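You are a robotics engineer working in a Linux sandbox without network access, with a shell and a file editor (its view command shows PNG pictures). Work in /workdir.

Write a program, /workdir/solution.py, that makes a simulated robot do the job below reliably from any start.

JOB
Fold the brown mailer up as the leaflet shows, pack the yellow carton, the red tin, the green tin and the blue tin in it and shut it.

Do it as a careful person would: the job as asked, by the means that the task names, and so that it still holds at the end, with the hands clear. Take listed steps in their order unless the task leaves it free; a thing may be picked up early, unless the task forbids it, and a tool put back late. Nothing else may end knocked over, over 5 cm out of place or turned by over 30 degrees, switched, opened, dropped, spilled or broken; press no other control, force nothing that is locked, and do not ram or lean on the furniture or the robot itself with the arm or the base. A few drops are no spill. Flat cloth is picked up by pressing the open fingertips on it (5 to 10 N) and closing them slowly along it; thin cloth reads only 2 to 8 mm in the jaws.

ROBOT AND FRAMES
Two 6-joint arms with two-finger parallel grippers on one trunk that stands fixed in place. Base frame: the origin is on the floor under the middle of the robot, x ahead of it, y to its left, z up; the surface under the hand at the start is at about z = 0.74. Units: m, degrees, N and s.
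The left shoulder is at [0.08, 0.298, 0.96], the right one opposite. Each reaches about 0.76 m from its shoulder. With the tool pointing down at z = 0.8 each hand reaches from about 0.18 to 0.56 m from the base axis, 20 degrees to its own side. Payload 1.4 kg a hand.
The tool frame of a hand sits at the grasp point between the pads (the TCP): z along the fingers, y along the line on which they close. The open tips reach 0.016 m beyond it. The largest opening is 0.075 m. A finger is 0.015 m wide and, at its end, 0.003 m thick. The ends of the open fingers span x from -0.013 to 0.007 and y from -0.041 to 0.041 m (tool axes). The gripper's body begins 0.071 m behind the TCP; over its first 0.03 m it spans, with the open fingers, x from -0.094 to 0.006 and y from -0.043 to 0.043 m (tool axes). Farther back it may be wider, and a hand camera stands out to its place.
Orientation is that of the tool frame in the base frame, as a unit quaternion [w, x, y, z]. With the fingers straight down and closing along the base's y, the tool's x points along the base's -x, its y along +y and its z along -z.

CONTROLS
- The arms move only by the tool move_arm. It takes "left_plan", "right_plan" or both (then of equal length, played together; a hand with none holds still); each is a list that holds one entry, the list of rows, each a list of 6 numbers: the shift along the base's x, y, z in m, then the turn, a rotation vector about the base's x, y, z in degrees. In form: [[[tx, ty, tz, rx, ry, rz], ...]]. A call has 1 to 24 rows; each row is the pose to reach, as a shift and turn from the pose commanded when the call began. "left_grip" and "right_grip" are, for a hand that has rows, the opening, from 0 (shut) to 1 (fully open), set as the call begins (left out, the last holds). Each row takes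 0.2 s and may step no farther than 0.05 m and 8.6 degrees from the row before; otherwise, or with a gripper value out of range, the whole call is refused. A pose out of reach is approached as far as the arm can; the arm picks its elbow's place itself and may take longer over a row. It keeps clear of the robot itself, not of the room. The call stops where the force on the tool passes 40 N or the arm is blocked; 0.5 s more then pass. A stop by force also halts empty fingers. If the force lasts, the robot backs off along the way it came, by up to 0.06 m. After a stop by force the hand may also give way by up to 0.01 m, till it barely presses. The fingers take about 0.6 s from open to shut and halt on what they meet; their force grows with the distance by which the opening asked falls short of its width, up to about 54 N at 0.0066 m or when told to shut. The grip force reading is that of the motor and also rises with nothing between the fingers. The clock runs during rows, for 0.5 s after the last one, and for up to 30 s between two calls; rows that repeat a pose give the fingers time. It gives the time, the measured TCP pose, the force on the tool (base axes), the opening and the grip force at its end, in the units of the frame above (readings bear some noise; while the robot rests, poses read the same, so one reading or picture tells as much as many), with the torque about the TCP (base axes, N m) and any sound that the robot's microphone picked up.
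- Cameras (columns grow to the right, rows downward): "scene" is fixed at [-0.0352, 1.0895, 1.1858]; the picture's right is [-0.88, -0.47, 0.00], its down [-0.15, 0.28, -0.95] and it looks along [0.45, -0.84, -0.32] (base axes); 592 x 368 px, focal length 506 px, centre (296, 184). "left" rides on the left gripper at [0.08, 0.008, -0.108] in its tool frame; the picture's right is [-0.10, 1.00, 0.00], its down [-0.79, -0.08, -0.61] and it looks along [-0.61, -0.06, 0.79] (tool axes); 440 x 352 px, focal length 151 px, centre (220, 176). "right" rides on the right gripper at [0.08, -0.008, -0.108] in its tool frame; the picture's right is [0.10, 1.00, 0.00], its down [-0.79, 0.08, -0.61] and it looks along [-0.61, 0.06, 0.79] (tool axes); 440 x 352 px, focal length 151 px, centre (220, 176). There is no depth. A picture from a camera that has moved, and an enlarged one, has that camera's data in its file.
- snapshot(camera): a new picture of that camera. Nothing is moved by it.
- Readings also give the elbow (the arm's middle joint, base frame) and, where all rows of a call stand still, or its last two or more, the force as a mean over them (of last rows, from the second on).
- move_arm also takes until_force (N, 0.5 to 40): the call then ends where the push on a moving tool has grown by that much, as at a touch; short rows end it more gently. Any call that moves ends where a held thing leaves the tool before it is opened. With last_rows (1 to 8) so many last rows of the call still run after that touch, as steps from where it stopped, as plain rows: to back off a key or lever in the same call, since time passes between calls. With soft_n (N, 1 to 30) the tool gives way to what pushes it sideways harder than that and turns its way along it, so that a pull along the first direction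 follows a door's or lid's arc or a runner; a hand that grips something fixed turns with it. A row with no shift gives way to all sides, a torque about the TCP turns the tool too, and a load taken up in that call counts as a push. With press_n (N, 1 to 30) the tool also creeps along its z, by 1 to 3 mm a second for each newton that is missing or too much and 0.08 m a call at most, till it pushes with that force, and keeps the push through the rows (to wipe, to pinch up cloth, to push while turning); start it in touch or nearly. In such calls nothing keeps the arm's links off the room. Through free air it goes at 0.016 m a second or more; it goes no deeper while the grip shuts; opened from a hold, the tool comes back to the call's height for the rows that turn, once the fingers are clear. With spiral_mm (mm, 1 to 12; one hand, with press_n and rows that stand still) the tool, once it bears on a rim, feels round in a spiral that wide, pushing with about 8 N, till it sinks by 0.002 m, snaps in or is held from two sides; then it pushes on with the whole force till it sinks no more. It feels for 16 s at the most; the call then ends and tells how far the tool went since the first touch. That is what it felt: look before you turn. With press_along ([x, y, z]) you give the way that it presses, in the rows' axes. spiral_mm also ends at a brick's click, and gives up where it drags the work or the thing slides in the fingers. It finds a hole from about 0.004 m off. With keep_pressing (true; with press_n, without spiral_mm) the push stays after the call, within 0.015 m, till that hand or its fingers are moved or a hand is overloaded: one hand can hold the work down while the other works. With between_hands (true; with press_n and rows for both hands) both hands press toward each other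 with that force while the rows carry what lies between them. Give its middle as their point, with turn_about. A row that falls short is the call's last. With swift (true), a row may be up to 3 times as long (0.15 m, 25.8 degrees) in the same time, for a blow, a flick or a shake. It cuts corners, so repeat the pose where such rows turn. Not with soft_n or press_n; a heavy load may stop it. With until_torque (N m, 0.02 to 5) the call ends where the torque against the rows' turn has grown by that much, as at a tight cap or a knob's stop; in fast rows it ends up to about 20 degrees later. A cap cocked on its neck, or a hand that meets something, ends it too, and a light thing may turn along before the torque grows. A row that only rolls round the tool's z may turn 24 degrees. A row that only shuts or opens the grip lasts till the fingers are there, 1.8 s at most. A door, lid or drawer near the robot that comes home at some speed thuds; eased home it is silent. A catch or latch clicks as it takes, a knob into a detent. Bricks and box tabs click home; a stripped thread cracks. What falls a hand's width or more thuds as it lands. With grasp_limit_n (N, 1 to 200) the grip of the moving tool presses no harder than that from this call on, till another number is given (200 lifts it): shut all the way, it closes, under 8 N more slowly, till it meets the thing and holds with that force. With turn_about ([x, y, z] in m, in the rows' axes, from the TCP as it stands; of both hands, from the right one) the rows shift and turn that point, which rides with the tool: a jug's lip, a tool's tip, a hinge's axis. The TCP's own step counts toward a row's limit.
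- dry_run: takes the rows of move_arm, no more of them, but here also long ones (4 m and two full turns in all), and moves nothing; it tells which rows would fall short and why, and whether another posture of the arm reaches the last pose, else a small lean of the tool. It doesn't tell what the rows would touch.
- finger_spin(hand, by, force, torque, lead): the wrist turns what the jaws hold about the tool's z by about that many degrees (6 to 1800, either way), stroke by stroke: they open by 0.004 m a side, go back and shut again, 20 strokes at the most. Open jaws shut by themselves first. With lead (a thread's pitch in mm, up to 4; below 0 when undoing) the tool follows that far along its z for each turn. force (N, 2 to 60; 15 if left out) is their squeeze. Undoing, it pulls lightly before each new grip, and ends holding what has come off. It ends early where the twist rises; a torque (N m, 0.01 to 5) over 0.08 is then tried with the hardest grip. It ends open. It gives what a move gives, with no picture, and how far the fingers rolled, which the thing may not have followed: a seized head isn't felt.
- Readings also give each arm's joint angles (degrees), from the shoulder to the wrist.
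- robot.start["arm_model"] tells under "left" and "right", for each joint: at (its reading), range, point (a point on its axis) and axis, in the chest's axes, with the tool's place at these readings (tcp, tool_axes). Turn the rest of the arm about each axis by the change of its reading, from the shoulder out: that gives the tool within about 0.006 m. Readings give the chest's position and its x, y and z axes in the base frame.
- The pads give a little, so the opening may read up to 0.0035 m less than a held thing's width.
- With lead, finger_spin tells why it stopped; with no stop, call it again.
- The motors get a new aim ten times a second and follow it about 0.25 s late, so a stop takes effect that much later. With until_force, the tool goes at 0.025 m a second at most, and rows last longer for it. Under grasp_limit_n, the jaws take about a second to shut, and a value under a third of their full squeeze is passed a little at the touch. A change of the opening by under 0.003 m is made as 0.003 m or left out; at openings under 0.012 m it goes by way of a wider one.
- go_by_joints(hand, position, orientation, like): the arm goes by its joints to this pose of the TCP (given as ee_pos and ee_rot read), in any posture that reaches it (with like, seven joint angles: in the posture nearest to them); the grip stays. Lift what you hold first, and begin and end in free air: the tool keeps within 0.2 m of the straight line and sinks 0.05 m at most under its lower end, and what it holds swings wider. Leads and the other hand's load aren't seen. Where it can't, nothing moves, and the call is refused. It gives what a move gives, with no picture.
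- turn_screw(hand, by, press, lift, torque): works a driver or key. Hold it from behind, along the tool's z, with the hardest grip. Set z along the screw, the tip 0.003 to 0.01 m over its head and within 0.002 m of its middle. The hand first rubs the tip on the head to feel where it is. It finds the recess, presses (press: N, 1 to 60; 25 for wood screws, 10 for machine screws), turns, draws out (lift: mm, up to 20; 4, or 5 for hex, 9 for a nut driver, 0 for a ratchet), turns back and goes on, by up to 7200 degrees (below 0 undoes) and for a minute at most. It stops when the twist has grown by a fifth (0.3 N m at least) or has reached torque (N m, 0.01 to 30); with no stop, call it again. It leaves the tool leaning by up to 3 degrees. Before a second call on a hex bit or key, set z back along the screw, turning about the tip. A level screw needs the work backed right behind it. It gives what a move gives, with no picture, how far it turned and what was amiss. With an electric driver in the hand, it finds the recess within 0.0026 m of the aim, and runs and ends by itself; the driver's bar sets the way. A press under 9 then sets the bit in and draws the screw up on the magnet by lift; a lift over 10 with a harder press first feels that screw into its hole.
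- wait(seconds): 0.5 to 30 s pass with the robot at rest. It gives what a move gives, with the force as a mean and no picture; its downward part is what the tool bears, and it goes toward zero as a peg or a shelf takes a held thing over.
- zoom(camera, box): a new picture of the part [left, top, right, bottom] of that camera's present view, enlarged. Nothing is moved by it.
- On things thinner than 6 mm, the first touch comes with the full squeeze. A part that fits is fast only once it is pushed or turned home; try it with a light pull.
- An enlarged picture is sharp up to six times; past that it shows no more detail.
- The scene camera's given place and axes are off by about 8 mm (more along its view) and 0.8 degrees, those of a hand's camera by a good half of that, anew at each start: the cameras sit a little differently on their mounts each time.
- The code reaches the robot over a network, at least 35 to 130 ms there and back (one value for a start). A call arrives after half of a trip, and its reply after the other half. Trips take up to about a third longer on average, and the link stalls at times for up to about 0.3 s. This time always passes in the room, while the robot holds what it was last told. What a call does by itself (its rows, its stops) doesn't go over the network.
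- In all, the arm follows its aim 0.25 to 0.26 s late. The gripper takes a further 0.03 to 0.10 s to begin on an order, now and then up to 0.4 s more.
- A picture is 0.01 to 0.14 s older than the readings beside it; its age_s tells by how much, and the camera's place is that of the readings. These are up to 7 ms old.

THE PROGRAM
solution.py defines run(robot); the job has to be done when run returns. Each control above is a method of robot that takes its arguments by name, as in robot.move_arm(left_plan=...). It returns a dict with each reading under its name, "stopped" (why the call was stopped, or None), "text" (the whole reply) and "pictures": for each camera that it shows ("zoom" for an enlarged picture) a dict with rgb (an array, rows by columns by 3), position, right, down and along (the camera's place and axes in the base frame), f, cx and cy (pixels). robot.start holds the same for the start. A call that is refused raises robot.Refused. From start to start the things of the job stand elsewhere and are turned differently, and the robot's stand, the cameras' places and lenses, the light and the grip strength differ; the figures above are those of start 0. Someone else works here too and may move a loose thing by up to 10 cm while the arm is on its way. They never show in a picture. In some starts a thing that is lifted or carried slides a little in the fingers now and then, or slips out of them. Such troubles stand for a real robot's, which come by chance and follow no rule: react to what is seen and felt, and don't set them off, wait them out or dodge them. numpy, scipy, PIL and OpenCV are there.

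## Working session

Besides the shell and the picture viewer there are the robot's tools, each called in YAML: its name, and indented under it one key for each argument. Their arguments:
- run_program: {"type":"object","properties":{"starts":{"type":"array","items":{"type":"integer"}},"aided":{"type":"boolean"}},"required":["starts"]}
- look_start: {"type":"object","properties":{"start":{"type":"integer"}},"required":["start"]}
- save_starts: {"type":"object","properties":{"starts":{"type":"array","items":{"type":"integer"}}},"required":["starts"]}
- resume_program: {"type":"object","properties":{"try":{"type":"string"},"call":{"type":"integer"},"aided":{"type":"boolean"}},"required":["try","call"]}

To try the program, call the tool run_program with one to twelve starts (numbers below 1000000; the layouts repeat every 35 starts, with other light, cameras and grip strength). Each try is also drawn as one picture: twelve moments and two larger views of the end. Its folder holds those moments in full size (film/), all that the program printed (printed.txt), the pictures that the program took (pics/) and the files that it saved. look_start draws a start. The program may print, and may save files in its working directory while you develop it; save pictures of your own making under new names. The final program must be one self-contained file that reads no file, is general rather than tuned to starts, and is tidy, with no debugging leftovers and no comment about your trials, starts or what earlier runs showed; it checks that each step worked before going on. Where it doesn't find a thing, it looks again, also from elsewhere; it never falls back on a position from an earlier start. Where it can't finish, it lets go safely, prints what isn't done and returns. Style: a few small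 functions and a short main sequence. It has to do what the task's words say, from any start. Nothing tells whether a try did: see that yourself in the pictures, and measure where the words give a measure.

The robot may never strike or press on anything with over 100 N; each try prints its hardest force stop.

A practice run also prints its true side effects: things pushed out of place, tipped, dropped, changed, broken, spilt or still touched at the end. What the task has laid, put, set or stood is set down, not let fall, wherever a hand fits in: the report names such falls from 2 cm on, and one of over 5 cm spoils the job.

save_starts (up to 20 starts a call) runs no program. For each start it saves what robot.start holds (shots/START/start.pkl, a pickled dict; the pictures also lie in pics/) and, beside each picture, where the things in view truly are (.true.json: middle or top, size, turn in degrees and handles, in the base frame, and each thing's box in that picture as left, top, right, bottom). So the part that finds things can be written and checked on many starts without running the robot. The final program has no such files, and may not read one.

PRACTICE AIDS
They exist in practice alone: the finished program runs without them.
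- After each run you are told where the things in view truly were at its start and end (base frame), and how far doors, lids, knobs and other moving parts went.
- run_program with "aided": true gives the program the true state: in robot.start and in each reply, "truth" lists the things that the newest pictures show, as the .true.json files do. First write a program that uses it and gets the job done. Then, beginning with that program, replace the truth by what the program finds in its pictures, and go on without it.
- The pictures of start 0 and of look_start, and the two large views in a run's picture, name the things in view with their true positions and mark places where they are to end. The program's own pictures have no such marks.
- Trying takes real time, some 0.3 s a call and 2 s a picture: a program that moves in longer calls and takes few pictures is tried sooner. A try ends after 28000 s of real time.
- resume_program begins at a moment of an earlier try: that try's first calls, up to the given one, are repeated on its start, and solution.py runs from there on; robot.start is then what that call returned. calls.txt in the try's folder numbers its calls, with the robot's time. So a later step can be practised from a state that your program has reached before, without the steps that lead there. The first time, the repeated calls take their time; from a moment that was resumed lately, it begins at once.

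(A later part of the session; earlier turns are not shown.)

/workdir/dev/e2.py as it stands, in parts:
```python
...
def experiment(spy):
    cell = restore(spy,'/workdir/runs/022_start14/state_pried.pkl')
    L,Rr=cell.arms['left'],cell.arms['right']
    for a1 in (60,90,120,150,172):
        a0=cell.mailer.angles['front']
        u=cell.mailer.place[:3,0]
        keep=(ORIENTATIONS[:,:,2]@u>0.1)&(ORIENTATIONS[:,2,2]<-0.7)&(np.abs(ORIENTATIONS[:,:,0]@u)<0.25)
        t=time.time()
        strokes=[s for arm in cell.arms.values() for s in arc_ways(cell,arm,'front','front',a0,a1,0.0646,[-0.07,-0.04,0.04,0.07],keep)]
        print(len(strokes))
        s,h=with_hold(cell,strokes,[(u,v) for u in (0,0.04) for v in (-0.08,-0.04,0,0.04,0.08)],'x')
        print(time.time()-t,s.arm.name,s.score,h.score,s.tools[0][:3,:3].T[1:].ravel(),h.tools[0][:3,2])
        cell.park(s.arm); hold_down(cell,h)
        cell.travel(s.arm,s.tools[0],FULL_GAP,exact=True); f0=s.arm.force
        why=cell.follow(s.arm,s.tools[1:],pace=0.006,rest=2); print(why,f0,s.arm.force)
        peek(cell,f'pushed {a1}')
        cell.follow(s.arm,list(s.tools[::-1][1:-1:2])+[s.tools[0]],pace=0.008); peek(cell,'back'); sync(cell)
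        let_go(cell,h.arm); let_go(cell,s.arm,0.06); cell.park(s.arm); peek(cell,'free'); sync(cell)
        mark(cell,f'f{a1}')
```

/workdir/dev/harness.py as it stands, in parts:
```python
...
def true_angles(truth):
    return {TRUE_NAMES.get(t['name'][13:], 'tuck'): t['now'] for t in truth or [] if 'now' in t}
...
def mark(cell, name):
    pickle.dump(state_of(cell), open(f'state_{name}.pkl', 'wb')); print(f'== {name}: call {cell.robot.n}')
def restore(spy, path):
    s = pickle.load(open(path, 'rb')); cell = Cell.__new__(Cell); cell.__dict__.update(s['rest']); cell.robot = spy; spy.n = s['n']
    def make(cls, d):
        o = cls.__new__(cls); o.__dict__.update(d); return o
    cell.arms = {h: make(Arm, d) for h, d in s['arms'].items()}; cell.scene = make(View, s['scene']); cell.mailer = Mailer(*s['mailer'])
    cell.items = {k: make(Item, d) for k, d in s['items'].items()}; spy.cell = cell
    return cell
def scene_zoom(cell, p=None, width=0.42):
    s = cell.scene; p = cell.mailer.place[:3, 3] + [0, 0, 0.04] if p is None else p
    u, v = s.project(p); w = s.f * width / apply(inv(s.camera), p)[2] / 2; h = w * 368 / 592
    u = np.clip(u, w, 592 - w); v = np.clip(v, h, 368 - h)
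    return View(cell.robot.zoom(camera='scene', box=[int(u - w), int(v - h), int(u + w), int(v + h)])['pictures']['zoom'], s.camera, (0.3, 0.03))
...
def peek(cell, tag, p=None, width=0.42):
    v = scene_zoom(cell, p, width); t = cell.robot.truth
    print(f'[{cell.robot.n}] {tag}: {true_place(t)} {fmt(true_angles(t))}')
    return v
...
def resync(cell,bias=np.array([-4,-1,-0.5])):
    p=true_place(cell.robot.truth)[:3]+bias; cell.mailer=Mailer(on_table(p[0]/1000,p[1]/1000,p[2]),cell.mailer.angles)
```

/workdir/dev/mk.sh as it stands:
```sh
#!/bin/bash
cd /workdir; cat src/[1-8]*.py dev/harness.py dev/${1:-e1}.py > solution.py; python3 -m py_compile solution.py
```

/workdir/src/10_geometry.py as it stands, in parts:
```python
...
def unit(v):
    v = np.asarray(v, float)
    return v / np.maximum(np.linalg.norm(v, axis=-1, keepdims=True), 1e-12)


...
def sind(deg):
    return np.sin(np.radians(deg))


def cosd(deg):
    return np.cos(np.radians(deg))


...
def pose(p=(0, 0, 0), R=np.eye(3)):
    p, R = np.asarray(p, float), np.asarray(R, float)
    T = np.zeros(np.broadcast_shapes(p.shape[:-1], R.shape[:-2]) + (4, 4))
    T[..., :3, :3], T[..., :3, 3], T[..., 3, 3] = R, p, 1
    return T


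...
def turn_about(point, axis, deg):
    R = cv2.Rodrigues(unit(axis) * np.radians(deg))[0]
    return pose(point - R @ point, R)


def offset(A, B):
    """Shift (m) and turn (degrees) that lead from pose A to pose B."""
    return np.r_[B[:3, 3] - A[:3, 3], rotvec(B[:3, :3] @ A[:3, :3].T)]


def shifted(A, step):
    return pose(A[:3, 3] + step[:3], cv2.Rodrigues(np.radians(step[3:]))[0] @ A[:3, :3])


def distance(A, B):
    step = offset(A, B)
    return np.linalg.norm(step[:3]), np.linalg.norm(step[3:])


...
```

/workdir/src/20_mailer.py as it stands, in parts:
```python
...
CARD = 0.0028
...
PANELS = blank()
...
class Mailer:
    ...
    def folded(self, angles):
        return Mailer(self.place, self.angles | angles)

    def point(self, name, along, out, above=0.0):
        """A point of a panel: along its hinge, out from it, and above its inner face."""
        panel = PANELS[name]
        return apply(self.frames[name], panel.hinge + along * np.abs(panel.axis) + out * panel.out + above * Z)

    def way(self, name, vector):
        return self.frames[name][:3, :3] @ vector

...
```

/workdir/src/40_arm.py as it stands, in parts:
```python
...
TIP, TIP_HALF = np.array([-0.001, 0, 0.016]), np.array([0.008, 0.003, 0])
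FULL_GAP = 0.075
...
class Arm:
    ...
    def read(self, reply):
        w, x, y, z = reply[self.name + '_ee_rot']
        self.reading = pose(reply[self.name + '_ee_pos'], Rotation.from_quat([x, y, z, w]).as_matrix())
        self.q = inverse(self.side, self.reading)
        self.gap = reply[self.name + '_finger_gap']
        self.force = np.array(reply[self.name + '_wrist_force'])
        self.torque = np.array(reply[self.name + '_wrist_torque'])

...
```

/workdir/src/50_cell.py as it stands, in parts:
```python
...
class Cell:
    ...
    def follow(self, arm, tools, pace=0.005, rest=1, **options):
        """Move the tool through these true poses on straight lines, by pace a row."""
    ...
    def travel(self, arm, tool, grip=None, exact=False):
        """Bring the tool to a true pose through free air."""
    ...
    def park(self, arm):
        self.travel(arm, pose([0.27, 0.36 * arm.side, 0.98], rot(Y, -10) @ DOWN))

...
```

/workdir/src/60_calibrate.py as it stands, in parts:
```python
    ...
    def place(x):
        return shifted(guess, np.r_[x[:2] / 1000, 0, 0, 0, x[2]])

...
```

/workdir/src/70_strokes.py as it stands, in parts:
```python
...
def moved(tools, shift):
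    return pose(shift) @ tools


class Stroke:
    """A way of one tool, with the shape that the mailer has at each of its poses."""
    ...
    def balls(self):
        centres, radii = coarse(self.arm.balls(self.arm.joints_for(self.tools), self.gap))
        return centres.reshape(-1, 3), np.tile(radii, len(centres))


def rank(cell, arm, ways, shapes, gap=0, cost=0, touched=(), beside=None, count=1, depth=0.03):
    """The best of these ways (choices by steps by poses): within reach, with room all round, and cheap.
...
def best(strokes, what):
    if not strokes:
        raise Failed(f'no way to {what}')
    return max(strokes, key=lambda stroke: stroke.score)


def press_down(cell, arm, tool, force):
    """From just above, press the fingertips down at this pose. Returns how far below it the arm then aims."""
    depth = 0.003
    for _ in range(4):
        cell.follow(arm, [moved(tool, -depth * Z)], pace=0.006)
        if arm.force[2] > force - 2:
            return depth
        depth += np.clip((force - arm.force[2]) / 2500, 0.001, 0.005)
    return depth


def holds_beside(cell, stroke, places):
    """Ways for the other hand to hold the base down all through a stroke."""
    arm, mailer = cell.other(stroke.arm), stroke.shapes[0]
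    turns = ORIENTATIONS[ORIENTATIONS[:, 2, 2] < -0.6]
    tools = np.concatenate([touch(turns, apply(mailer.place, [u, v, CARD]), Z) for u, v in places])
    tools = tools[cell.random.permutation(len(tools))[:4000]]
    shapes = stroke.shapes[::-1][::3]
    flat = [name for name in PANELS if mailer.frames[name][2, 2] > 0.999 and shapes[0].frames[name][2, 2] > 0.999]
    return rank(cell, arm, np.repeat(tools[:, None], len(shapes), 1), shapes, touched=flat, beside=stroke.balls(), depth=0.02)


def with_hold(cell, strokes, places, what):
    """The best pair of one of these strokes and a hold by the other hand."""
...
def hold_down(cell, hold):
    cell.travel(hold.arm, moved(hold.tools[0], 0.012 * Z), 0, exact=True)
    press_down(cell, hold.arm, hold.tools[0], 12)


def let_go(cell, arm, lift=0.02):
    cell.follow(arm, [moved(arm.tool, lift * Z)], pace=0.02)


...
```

View /tmp/a.png

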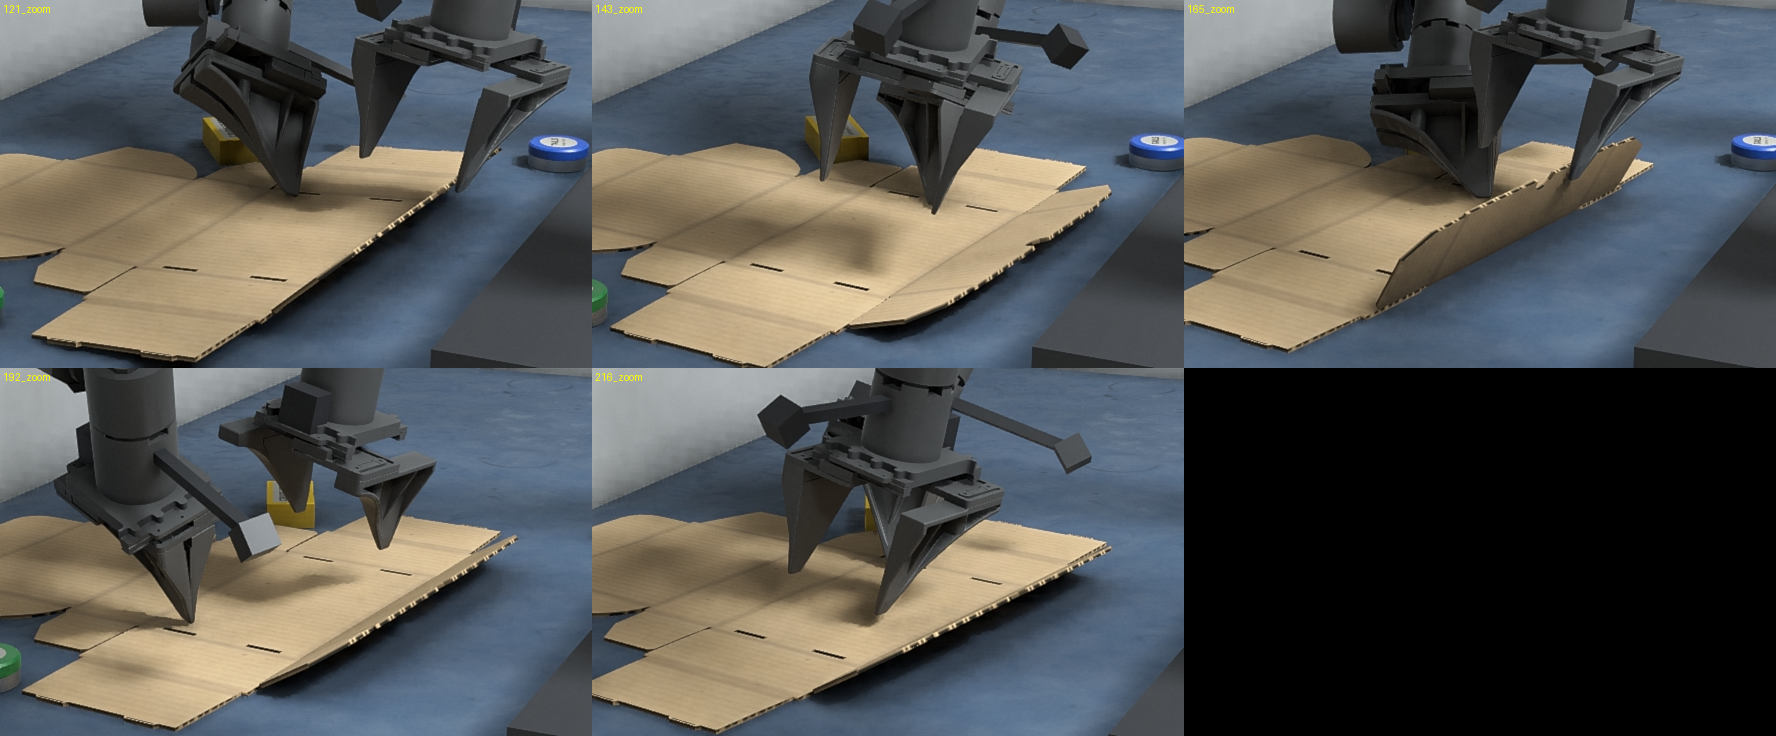

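```bash
cd /workdir && python3 - <<'EOF'
p='src/70_strokes.py'; s=open(p).read()
s=s.replace("""    for _ in range(4):
        cell.follow(arm, [moved(tool, -depth * Z)], pace=0.006)
        if arm.force[2] > force - 2:
            return depth
        depth += np.clip((force - arm.force[2]) / 2500, 0.001, 0.005)
    return depth""","""    while True:
        cell.follow(arm, [moved(tool, -depth * Z)], pace=0.006)
        if np.linalg.norm(arm.force) > force + 4 or arm.force[2] > force - 2 or depth > 0.03:
            return depth
        depth += np.clip((force - arm.force[2]) / 2200, 0.002, 0.006)""")
s=s.replace("press_down(cell, hold.arm, hold.tools[0], 12)","print('hold', press_down(cell, hold.arm, hold.tools[0], 24), hold.arm.force)")
s=s.replace("shapes, touched=flat, beside=stroke.balls(), depth=0.02)","shapes, cost=20 * (1 + tools[:, 2, 2]), touched=flat,\n                beside=stroke.balls(), depth=0.02)")
open(p,'w').write(s)
EOF
sed -i 's/for u in (0,0.04) for v/for u in ((0,) if a1<130 else (0.03,)) for v/' dev/e2.py; dev/mk.sh e2
```

```text
(no output)
```

resume_program:
  try: "022_start14"
  call: 82
  aided: true

```text
start 14: the program ran to its end; ended at 350 s after 107 calls; force stops 0; side effects: none; picture: runs/025_start14/film.png
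truly, at the start (base frame, m): brown mailer middle [0.372, 0.043, 0.741], turned -92.0 degrees; yellow carton middle [0.529, -0.175, 0.751], turned -54.0 degrees; brown mailer inside top [0.376, 0.043, 0.743], turned -92.0 degrees; red tin middle [0.313, 0.359, 0.75], turned 120.0 degrees; green tin middle [0.526, 0.245, 0.75], turned -123.0 degrees; blue tin middle [0.27, -0.25, 0.75], turned -76.0 degrees; brown mailer right front ear middle [0.272, -0.082, 0.741], turned to -0.0 degrees (shut 90.0, open 0.0); brown mailer right outer wall middle [0.367, -0.093, 0.741], turned to 0.0 degrees (shut 90.0, open 0.0); brown mailer front wall middle [0.276, 0.047, 0.741], turned to 0.0 degrees (shut 90.0, open 0.0); brown mailer right wall top middle [0.365, -0.129, 0.741], turned to 0.0 degrees (shut 90.0, open 0.0); brown mailer right inner wall middle [0.364, -0.164, 0.741], turned to 0.0 degrees (shut 90.0, open 0.0); brown mailer left front ear middle [0.282, 0.175, 0.741], turned to -0.0 degrees (shut 90.0, open 0.0); brown mailer left outer wall middle [0.378, 0.179, 0.741], turned to 0.0 degrees (shut 90.0, open 0.0); brown mailer left wall top middle [0.379, 0.215, 0.741], turned to 0.0 degrees (shut 90.0, open 0.0); brown mailer right back ear middle [0.462, -0.089, 0.741], turned to 0.0 degrees (shut 90.0, open 0.0); brown mailer left inner wall middle [0.381, 0.25, 0.741], turned to 0.0 degrees (shut 90.0, open 0.0)
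truly, at the end (base frame, m): brown mailer middle [0.413, 0.019, 0.741], turned -96.0 degrees; yellow carton middle [0.533, -0.179, 0.751], turned -54.0 degrees; brown mailer inside top [0.417, 0.018, 0.743], turned -96.0 degrees; red tin middle [0.313, 0.359, 0.75], turned 120.0 degrees; green tin middle [0.532, 0.244, 0.75], turned -125.0 degrees; blue tin middle [0.27, -0.25, 0.75], turned -76.0 degrees; brown mailer left outer wall middle [0.428, 0.154, 0.742], turned to 0.1 degrees (shut 90.0, open 0.0); brown mailer left back ear middle [0.522, 0.136, 0.742], turned to 0.1 degrees (shut 90.0, open 0.0); brown mailer left wall top middle [0.432, 0.19, 0.742], turned to -0.0 degrees (shut 90.0, open 0.0); brown mailer back wall middle [0.509, 0.008, 0.741], turned to 0.0 degrees (shut 90.0, open 0.0); brown mailer left inner wall middle [0.435, 0.225, 0.742], turned to -0.0 degrees (shut 90.0, open 0.0); brown mailer left front ear middle [0.333, 0.157, 0.75], turned to -0.0 degrees (shut 90.0, open 0.0); brown mailer front wall middle [0.318, 0.029, 0.75], turned to 15.2 degrees (shut 90.0, open 0.0); brown mailer left lid wing middle [0.617, 0.114, 0.742], turned to 0.0 degrees (shut 90.0, open 0.0); brown mailer lid middle [0.603, -0.002, 0.741], turned to -0.0 degrees (shut 90.0, open 0.0); brown mailer right outer wall middle [0.398, -0.116, 0.742], turned to 0.0 degrees (shut 90.0, open 0.0)
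truly, parts that move: brown mailer right front ear turns from 90 (shut) to 0 (open) degrees: -0 at the start, -0 to -0 on the way, 0 at the end; brown mailer right outer wall turns from 90 (shut) to 0 (open) degrees: 0 at the start, 0 to 0.1 on the way, 0 at the end; brown mailer front wall turns from 90 (shut) to 0 (open) degrees: 0 at the start, 0 to 44.3 on the way, 15.2 at the end; brown mailer right wall top turns from 90 (shut) to 0 (open) degrees: 0 at the start, 0 to 0 on the way, -0 at the end; brown mailer right inner wall turns from 90 (shut) to 0 (open) degrees: 0 at the start, 0 to 0 on the way, -0 at the end; brown mailer left front ear turns from 90 (shut) to 0 (open) degrees: -0 at the start, -0 to -0 on the way, -0 at the end; brown mailer left outer wall turns from 90 (shut) to 0 (open) degrees: 0 at the start, 0 to 0.1 on the way, 0.1 at the end; brown mailer left wall top turns from 90 (shut) to 0 (open) degrees: 0 at the start, 0 to 0 on the way, -0 at the end
8
4.50022292137146 left 11.927448155363505 12.0 [ 1.   0.2  0.2  0.2  0.  -1. ] [ 0.  0. -1.]
hold 0.015681818181818186 [ 1.3  0.2 23.3]
None [ 1.2 -0.7  0.1] [-4.6  2.2 -3.2]
[96] pushed 60: [394.  17.  -2. 741.   0.] front=44
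[98] back: [394.  17.  -2. 741.   0.] front=15
[103] free: [394.  17.  -2. 741.   0.] front=15
== f60: call 104
8
2.5821359157562256 left 11.927448155363505 11.562952014676114 [ 1.  -0.2  0.2  0.2  0.  -1. ] [-0.1  0.2 -1. ]
hold 0.016454545454545458 [ 4.  -3.3 22.1]
None [-1.7  3.5  0.9] [-2.7  2.8  0.1]
[116] pushed 90: [398.  19.  -5. 741.   0.] front=19
[118] back: [398.  19.  -5. 741.   0.] front=15
[123] free: [398.  19.  -5. 741.   0.] front=15
== f90: call 124
8
3.1479036808013916 left 11.840580380286557 11.562952014676114 [ 1.  -0.2  0.2  0.2  0.  -1. ] [-0.1  0.2 -1. ]
hold 0.01795454545454546 [ 2.9 -5.7 24.8]
None [-0.5 -0.8  1.9] [-3.6  2.5  0.2]
[137] pushed 120: [403.  22.  -8. 741.   0.] front=19
[139] back: [403.  22.  -8. 741.   0.] front=15
[144] free: [403.  22.  -8. 741.   0.] front=15
== f120: call 145
8
3.321838617324829 left 11.754149563306122 11.562952014676117 [ 1.  -0.2  0.2  0.2  0.  -1. ] [ 0.1  0.2 -1. ]
hold 0.013181818181818183 [-2.1 -6.6 24. ]
None [0.  0.  1.8] [-4.   2.5  1. ]
[158] pushed 150: [408.  25. -11. 741.   0.] front=19
[160] back: [408.  25. -11. 741.   0.] front=15
[165] free: [408.  25. -11. 741.   0.] front=15
== f150: call 166
8
5.119473457336426 right 6.441013490641187 11.562952014676117 [-1.   0.2 -0.2  0.2  0.  -1. ] [-0.1 -0.2 -1. ]
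hold 0.01890909090909091 [ 0.6  3.5 23. ]
None [-2.2 -2.5  1. ] [-4.8 -2.9  1.4]
[181] pushed 172: [414.  19.  -6. 741.   0.] front=18
[183] back: [414.  19.  -6. 741.   0.] front=15
[188] free: [413.  19.  -6. 741.   0.] front=15
== f172: call 189
```

```bash
cd /workdir && cat >> dev/harness.py <<'EOF'
def sync(cell,p=None):
    scene_zoom(cell,p); cell.mailer=cell.mailer.folded(true_angles(cell.robot.truth)); resync(cell)
def pinch_pose(shape,name,along,radius,slant,sign):
    out,axis=shape.way(name,PANELS[name].out),shape.way(name,PANELS[name].axis)
    z=-out*cosd(slant)+axis*sind(slant); y=sign*shape.way(name,Z)
    R=np.stack([np.cross(y,z),y,z],-1)
    return pose(shape.point(name,along,radius)-R@TIP,R)
EOF
cat > dev/e4.py <<'EOF'
def experiment(spy):
    cell = restore(spy,'/workdir/runs/022_start14/state_pried.pkl')
    name='front'; M=cell.mailer
    out=M.place[:3,:3]@-X
    best_=[]
    for arm in cell.arms.values():
      for a_end in (150,140,130,120):
        ways=[];cost=[]
        for along in (-0.06,-0.03,0.03,0.06):
          for slant in range(-45,46,15):
            for sign in (1,-1):
              for lam in (12,20,28):
                P=lambda a,r=0.028: pinch_pose(M.folded({name:a}),name,along,r,slant,sign)
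                R=P(90-lam)[:3,:3]; tip=R@(TIP-sign*Y*FULL_GAP/2); down=unit(R[:,2]-M.way(name,Y)*(R[:,2]@M.way(name,Y)))
                low=0.011-0.008*abs(sind(slant))
                E=lambda a,pre=0.003: pose(M.folded({name:a}).point(name,along,0.0646,-CARD/2)+down*low-out*pre-tip,R)
                ways.append([E(14,-0.008),E(14,0.001),E(25),E(36),E(46,0.006),P(90-lam),P(90),P((90+a_end)/2),P(a_end)]); cost.append((150-a_end)/3+(28-lam)/3+abs(slant)/15)
        ways=np.array(ways)
        shapes=[M.folded({name:a}) for a in (14,14,25,36,46,70,90,(90+a_end)/2,a_end)]
        best_+=rank(cell,arm,ways,shapes,FULL_GAP*0.9,np.array(cost),[name,'base'],count=2,depth=0.06)
    s=best(best_,'x'); print([(b.arm.name,round(b.score,1),b.shapes[-1].angles[name]) for b in best_])
    full=s.tools; s=Stroke(s.arm,full[:7],s.shapes[:7],FULL_GAP,s.score)
    s,h=with_hold(cell,[s],[(u,v) for u in (-0.02,0.02) for v in (-0.08,-0.04,0,0.04,0.08)],'x')
    arm=s.arm; print(arm.name,full[0][:3,2],full[-1][:3,2])
    cell.park(arm); hold_down(cell,h)
    cell.travel(arm,full[0],FULL_GAP,exact=True)
    print(cell.follow(arm,full[1:5],pace=0.005),arm.force); peek(cell,'lifted')
    mid=shifted(full[4],offset(full[4],full[5])/2)
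    print(cell.follow(arm,[mid],grip=0.045,pace=0.01),arm.force); peek(cell,'half')
    print(cell.follow(arm,[full[5]],grip=0,pace=0.01,rest=3),arm.force,arm.gap); peek(cell,'pinched')
    let_go(cell,h.arm); cell.park(h.arm); sync(cell)
    mark(cell,'pinched')
    hinge,axis=M.point(name,0,0),M.way(name,PANELS[name].axis)
    aend=90+distance(full[6],full[8])[1]
    T=lambda a: turn_about(hinge,axis,a-90)@full[6]
    for a in (90,110,aend):
        print(cell.follow(arm,[T(b) for b in np.linspace(90 if a>90 else 80,a,5)],pace=0.008,rest=2),arm.force,arm.torque); peek(cell,f'turned {a}')
        cell.follow(arm,[T(b) for b in np.linspace(a,80,5)],pace=0.008)
        cell.follow(arm,[T(80)],grip=FULL_GAP,rest=4); peek(cell,'open')
        spy.wait(seconds=5); peek(cell,'open+5')
        cell.follow(arm,[T(80)],grip=0,rest=4); peek(cell,'shut')
EOF
dev/mk.sh e4
```

```text
(no output)
```

resume_program:
  try: "022_start14"
  call: 82
  aided: true

```text
start 14: the program ran to its end; ended at 172 s after 9 calls; force stops 0; side effects: mailer is still touched; picture: runs/026_start14/film.png
truly, at the start (base frame, m): brown mailer middle [0.372, 0.043, 0.741], turned -92.0 degrees; yellow carton middle [0.529, -0.175, 0.751], turned -54.0 degrees; brown mailer inside top [0.376, 0.043, 0.743], turned -92.0 degrees; red tin middle [0.313, 0.359, 0.75], turned 120.0 degrees; green tin middle [0.526, 0.245, 0.75], turned -123.0 degrees; blue tin middle [0.27, -0.25, 0.75], turned -76.0 degrees; brown mailer right front ear middle [0.272, -0.082, 0.741], turned to -0.0 degrees (shut 90.0, open 0.0); brown mailer right outer wall middle [0.367, -0.093, 0.741], turned to 0.0 degrees (shut 90.0, open 0.0); brown mailer front wall middle [0.276,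 0.047, 0.741], turned to 0.0 degrees (shut 90.0, open 0.0); brown mailer right wall top middle [0.365, -0.129, 0.741], turned to 0.0 degrees (shut 90.0, open 0.0); brown mailer right inner wall middle [0.364, -0.164, 0.741], turned to 0.0 degrees (shut 90.0, open 0.0); brown mailer left front ear middle [0.282, 0.175, 0.741], turned to -0.0 degrees (shut 90.0, open 0.0); brown mailer left outer wall middle [0.378, 0.179, 0.741], turned to 0.0 degrees (shut 90.0, open 0.0); brown mailer left wall top middle [0.379, 0.215, 0.741], turned to 0.0 degrees (shut 90.0, open 0.0); brown mailer right back ear middle [0.462, -0.089, 0.741], turned to 0.0 degrees (shut 90.0, open 0.0); brown mailer left inner wall middle [0.381, 0.25, 0.741], turned to 0.0 degrees (shut 90.0, open 0.0)
truly, at the end (base frame, m): brown mailer middle [0.393, 0.016, 0.741], turned -92.0 degrees; yellow carton middle [0.529, -0.175, 0.751], turned -54.0 degrees; brown mailer inside top [0.397, 0.016, 0.743], turned -92.0 degrees; red tin middle [0.313, 0.359, 0.75], turned 120.0 degrees; green tin middle [0.526, 0.245, 0.75], turned -123.0 degrees; blue tin middle [0.27, -0.25, 0.75], turned -76.0 degrees; brown mailer left outer wall middle [0.396, 0.152, 0.741], turned to 0.0 degrees (shut 90.0, open 0.0); brown mailer left back ear middle [0.491, 0.142, 0.741], turned to 0.0 degrees (shut 90.0, open 0.0); brown mailer left wall top middle [0.397, 0.188, 0.742], turned to -0.0 degrees (shut 90.0, open 0.0); brown mailer back wall middle [0.489, 0.014, 0.741], turned to 0.0 degrees (shut 90.0, open 0.0); brown mailer left inner wall middle [0.398, 0.223, 0.742], turned to -0.0 degrees (shut 90.0, open 0.0); brown mailer left front ear middle [0.302, 0.147, 0.749], turned to -0.0 degrees (shut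 90.0, open 0.0); brown mailer front wall middle [0.298, 0.019, 0.749], turned to 13.7 degrees (shut 90.0, open 0.0); brown mailer left lid wing middle [0.588, 0.127, 0.742], turned to -0.0 degrees (shut 90.0, open 0.0); brown mailer lid middle [0.584, 0.011, 0.742], turned to 0.0 degrees (shut 90.0, open 0.0); brown mailer right outer wall middle [0.389, -0.12, 0.742], turned to 0.1 degrees (shut 90.0, open 0.0)
truly, parts that move: brown mailer right front ear turns from 90 (shut) to 0 (open) degrees: -0 at the start, -0 to -0 on the way, 0 at the end; brown mailer right outer wall turns from 90 (shut) to 0 (open) degrees: 0 at the start, 0 to 0.1 on the way, 0.1 at the end; brown mailer front wall turns from 90 (shut) to 0 (open) degrees: 0 at the start, 0 to 13.7 on the way, 13.7 at the end; brown mailer right wall top turns from 90 (shut) to 0 (open) degrees: 0 at the start, 0 to 0 on the way, -0 at the end; brown mailer right inner wall turns from 90 (shut) to 0 (open) degrees: 0 at the start, 0 to 0 on the way, -0 at the end; brown mailer left front ear turns from 90 (shut) to 0 (open) degrees: -0 at the start, -0 to -0 on the way, -0 at the end; brown mailer left outer wall turns from 90 (shut) to 0 (open) degrees: 0 at the start, 0 to 0 on the way, 0 at the end; brown mailer left wall top turns from 90 (shut) to 0 (open) degrees: 0 at the start, 0 to 0 on the way, -0 at the end
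[('left', np.float64(-4.2), 140), ('left', np.float64(-6.9), 140), ('left', np.float64(2.5), 130), ('left', np.float64(2.4), 130), ('left', np.float64(1.0), 120), ('left', np.float64(1.0), 120), ('right', np.float64(0.4), 140), ('right', np.float64(-0.0), 140), ('right', np.float64(3.3), 130), ('right', np.float64(3.3), 130), ('right', np.float64(1.0), 120), ('right', np.float64(1.0), 120)]
right [ 0.4  0.5 -0.8] [-0.5  0.5 -0.7]
hold 0.019954545454545454 [ 3.8  5.1 23. ]
Traceback (most recent call last):
  File "solution.py", line 967, in run
    experiment(spy)
    ~~~~~~~~~~^^^^^
  File "solution.py", line 1027, in experiment
    cell.travel(arm,full[0],FULL_GAP,exact=True)
    ~~~~~~~~~~~^^^^^^^^^^^^^^^^^^^^^^^^^^^^^^^^^
  File "solution.py", line 616, in travel
    raise Failed(f'the {arm.name} hand finds no free way')
<run_path>.Failed: the right hand finds no free way
```

```bash
cd /workdir && ls && wc -l src/*.py dev/*.py && cat src/10_geometry.py src/20_mailer.py
```

```text
__pycache__
dev
pics
runs
shots
solution.py
src
start0
  147 src/10_geometry.py
  113 src/20_mailer.py
  137 src/30_vision.py
  103 src/40_arm.py
  149 src/50_cell.py
  113 src/60_calibrate.py
  145 src/70_strokes.py
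   19 dev/an.py
  117 dev/base.py
   20 dev/e1.py
   42 dev/e2.py
   33 dev/e3.py
   41 dev/e4.py
   35 dev/flat.py
   94 dev/harness.py
   14 dev/lib.py
   65 dev/rig0.py
   18 dev/sheet.py
    8 dev/t.py
   21 dev/t2.py
 1434 total
import cv2
import numpy as np
from scipy.ndimage import map_coordinates
from scipy.optimize import least_squares
from scipy.spatial.transform import Rotation

SIDE = {'left': 1, 'right': -1}
OTHER = {'left': 'right', 'right': 'left'}
TABLE = 0.74
X, Y, Z = np.eye(3)


class Failed(Exception):
    """A step could not be done."""


# ---------------------------------------------------------------- geometry

def unit(v):
    v = np.asarray(v, float)
    return v / np.maximum(np.linalg.norm(v, axis=-1, keepdims=True), 1e-12)


def dot(a, b):
    return (a * b).sum(-1)


def sind(deg):
    return np.sin(np.radians(deg))


def cosd(deg):
    return np.cos(np.radians(deg))


def angle(y, x):
    return np.degrees(np.arctan2(y, x))


def rot(axis, deg):
    return Rotation.from_rotvec(unit(axis) * np.radians(deg)).as_matrix()


def rotvec(R):
    return Rotation.from_matrix(R).as_rotvec(degrees=True)


def pose(p=(0, 0, 0), R=np.eye(3)):
    p, R = np.asarray(p, float), np.asarray(R, float)
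    T = np.zeros(np.broadcast_shapes(p.shape[:-1], R.shape[:-2]) + (4, 4))
    T[..., :3, :3], T[..., :3, 3], T[..., 3, 3] = R, p, 1
    return T


def small(x):
    """A pose from a shift in mm and a rotation vector in degrees."""
    return pose(np.asarray(x[:3]) / 1000, cv2.Rodrigues(np.radians(np.asarray(x[3:6], float)))[0])


def inv(T):
    R = np.swapaxes(T[..., :3, :3], -1, -2)
    return pose(-(R @ T[..., :3, 3:])[..., 0], R)


def apply(T, points):
    return np.asarray(points, float) @ T[:3, :3].T + T[:3, 3]


def turn_about(point, axis, deg):
    R = cv2.Rodrigues(unit(axis) * np.radians(deg))[0]
    return pose(point - R @ point, R)


def offset(A, B):
    """Shift (m) and turn (degrees) that lead from pose A to pose B."""
    return np.r_[B[:3, 3] - A[:3, 3], rotvec(B[:3, :3] @ A[:3, :3].T)]


def shifted(A, step):
    return pose(A[:3, 3] + step[:3], cv2.Rodrigues(np.radians(step[3:]))[0] @ A[:3, :3])


def distance(A, B):
    step = offset(A, B)
    return np.linalg.norm(step[:3]), np.linalg.norm(step[3:])


def on_table(x, y, yaw):
    return pose([x, y, TABLE], rot(Z, yaw))


def axes(z, x_hint):
    z = unit(z)
    x = unit(x_hint - z * dot(z, x_hint)[..., None])
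    return np.stack([x, np.cross(z, x), z], -1)


DOWN = axes(-Z, -X)


# ---------------------------------------------------------------- arm kinematics

UPPER_ARM, FOREARM, FOREARM_BEND, WRIST_LINK = 0.264, 0.2522, 13.78, 0.074
WRIST = np.array([-0.0441, 0, -0.1665])
JOINT_RANGE = np.array([[-148, 173], [-88, 118], [2, 175], [-88, 88], [2, 178], [-118, 118]], float)


def arm_plane(side, swing):
    heading = -side * swing[..., None]
    return cosd(heading) * X + sind(heading) * Y, cosd(heading) * Y - sind(heading) * X


def forward(side, q):
    """Tool pose, and shoulder, elbow, wrist joint and wrist centre, for joint angles q."""
    out, across = arm_plane(side, q[..., 0])
    pitch = np.cumsum(q[..., 1:4], -1) - [0, FOREARM_BEND, 0]
    links = [sind(pitch[..., i, None]) * out + cosd(pitch[..., i, None]) * Z for i in range(3)]
    joints = [np.array([0.06, 0.3 * side, 0.96]) + 0.02 * out]
    for link, length in zip(links, (UPPER_ARM, FOREARM, WRIST_LINK)):
        joints.append(joints[-1] + length * link)
    z = sind(q[..., 4, None]) * links[2] - side * cosd(q[..., 4, None]) * across
    level = np.cross(across, links[2])
    R = axes(z, cosd(q[..., 5, None]) * level - side * sind(q[..., 5, None]) * np.cross(z, level))
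    return pose(joints[-1] - R @ WRIST, R), np.stack(joints, -2)


def inverse(side, T):
    """Joint angles for tool poses T; out of reach shows as an elbow angle below its range."""
    x, z = T[..., :3, 0], T[..., :3, 2]
    wrist = T[..., :3, 3] + T[..., :3, :3] @ WRIST - [0.06, 0.3 * side, 0.96]
    swing = -side * angle(wrist[..., 1], wrist[..., 0])
    out, across = arm_plane(side, np.asarray(swing))
    link = unit(z - across * dot(z, across)[..., None])
    level = np.cross(across, link)
    joint = wrist - WRIST_LINK * link - 0.02 * out
    bend = (dot(joint, joint) - UPPER_ARM ** 2 - FOREARM ** 2) / (2 * UPPER_ARM * FOREARM)
    elbow = np.degrees(np.arccos(np.clip(bend, -1, 1)))
    lift = angle(dot(joint, out), joint[..., 2]) - angle(FOREARM * sind(elbow), UPPER_ARM + FOREARM * cosd(elbow))
    elbow = elbow + FOREARM_BEND - 300 * np.maximum(bend - 0.97, 0)
    pitch = angle(dot(link, out), link[..., 2]) % 360
    return np.stack([swing, lift, elbow, pitch - lift - elbow, angle(dot(z, link), -side * dot(z, across)),
                     angle(-side * dot(x, np.cross(z, level)), dot(x, level))], -1)


def joint_room(q):
    """Degrees left to the nearest joint limit."""
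    return np.minimum(q - JOINT_RANGE[:, 0], JOINT_RANGE[:, 1] - q).min(-1)


# ---------------------------------------------------------------- the mailer as a tree of hinged panels

CARD = 0.0028


class Panel:
    """A convex piece of the flat blank (mm; x runs from front to lid, y to the left), hinged along its first edge."""

    def __init__(self, parent, outline, creases=(0,), mirror=(1, 1)):
        self.parent, self.creases = parent, creases
        self.outline = np.c_[np.array(outline) * mirror / 1000, np.full(len(outline), CARD / 2)]
        self.edges = np.roll(self.outline, -1, 0) - self.outline
        normals = unit(np.cross(self.edges, Z))
        self.normals = normals * np.sign(dot(normals, self.outline - self.outline.mean(0)))[:, None]
        self.hinge = self.outline[:2].mean(0)
        self.out = -self.normals[0]
        self.axis = np.cross(self.out, Z)

    def beyond(self, points):
        """How far points of the flat blank lie outside the outline (negative within)."""
        return (points @ self.normals.T - dot(self.normals, self.outline)).max(-1)


def blank():
    wall = [(64, -100), (64, 100), (128.6, 100), (128.6, -100)]
    ear = [(127.3, 100), (66.8, 100), (67.5, 157), (70, 160.3), (111.5, 160.3), (125.5, 134)]
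    tuck = [(253.3, -88), (253.3, 88), (296, 88), (308.5, 82.5), (313.8, 70), (313.8, -70), (308.5, -82.5), (296, -88)]
    wing = [(248.7, 91.6), (130.5, 91.6), (140, 114.6), (160, 133.6), (185, 148.4), (229, 148.4)]
    panels = {
        'base': Panel(None, [(-64, -103.2), (-64, 103.2), (64, 103.2), (64, -103.2)], (0, 1, 2, 3)),
        'front': Panel('base', wall, (0, 1, 3), (-1, 1)),
        'back': Panel('base', wall, (0, 1, 2, 3)),
        'lid': Panel('back', [(128.6, -91.6), (128.6, 91.6), (253.3, 91.6), (253.3, -91.6)], (0, 1, 2, 3)),
        'tuck': Panel('lid', tuck)}
    for name, s in SIDE.items():
        panels.update({
            name + ' front ear': Panel('front', ear, mirror=(-1, s)),
            name + ' back ear': Panel('back', ear, mirror=(1, s)),
            name + ' wing': Panel('lid', wing, mirror=(1, s)),
            name + ' outer': Panel('base', [(-65.3, 103.2), (65.3, 103.2), (65.3, 168.3), (-65.3, 168.3)], (0, 2), (1, s)),
            name + ' top': Panel(name + ' outer', [(-62, 168.3), (62, 168.3), (62, 175.2), (-62, 175.2)], (0, 2), (1, s)),
            name + ' inner': Panel(name + ' top', [(-61.7, 175.2), (61.7, 175.2), (58.8, 238.5), (-58.8, 238.5)],
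                                   mirror=(1, s))})
    return panels


PANELS = blank()
HINGES = list(PANELS)[1:]


def lineage(name):
    return [name] + lineage(PANELS[name].parent) if name != 'base' else []


class Mailer:
    """Where the mailer stands and how far each crease is folded (degrees)."""

    def __init__(self, place, angles=None):
        self.place = place
        self.angles = dict.fromkeys(HINGES, 0.0) | (angles or {})
        self.frames = {'base': place}
        for name in HINGES:
            panel = PANELS[name]
            self.frames[name] = self.frames[panel.parent] @ turn_about(panel.hinge, panel.axis, self.angles[name])

    def folded(self, angles):
        return Mailer(self.place, self.angles | angles)

    def point(self, name, along, out, above=0.0):
        """A point of a panel: along its hinge, out from it, and above its inner face."""
        panel = PANELS[name]
        return apply(self.frames[name], panel.hinge + along * np.abs(panel.axis) + out * panel.out + above * Z)

    def way(self, name, vector):
        return self.frames[name][:3, :3] @ vector

    def clearance(self, points, names=PANELS):
        """Distance from the points to the nearest of these panels."""
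        least = np.full(points.shape[:-1], np.inf)
        for name in names:
            local = apply(inv(self.frames[name]), points)
            least = np.minimum(least, np.hypot(np.maximum(PANELS[name].beyond(local), 0), local[..., 2] - CARD / 2))
        return least - CARD / 2

    def hits(self, eye, points):
        """For each panel, where rays from the eye meet it: 1 at the given points, infinite for a miss."""
        shares = []
        for name, panel in PANELS.items():
            back = inv(self.frames[name])
            start, ray = apply(back, eye), (points - eye) @ back[:3, :3].T
            share = (CARD / 2 - start[2]) / (ray[:, 2] + 1e-12)
            shares.append(np.where((share > 0) & (panel.beyond(start + share[:, None] * ray) < 0), share, np.inf))
        return np.array(shares).T


def edge_samples():
    """Points along all panel edges: panel number, place, outward normal, and whether the edge is a crease."""
    rows = []
    for number, panel in enumerate(PANELS.values()):
        for i, (start, edge, normal) in enumerate(zip(panel.outline, panel.edges, panel.normals)):
            length = np.linalg.norm(edge)
            for step in np.arange(0.004, length - 0.003, 0.004):
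                p = start + edge * step / length
                notch, tab = p[0] < -0.128 and abs(p[1]) < 0.013, abs(p[1]) > 0.238 and 0.019 < abs(p[0]) < 0.05
                if not notch and not tab:
                    rows.append((number, p, normal, i in panel.creases))
    return [np.array(column) for column in zip(*rows)]


EDGE_PANEL, EDGE_POINT, EDGE_NORMAL, EDGE_CREASE = edge_samples()
CARRIES = np.array([[hinge in lineage(name) for hinge in HINGES] for name in PANELS])
```

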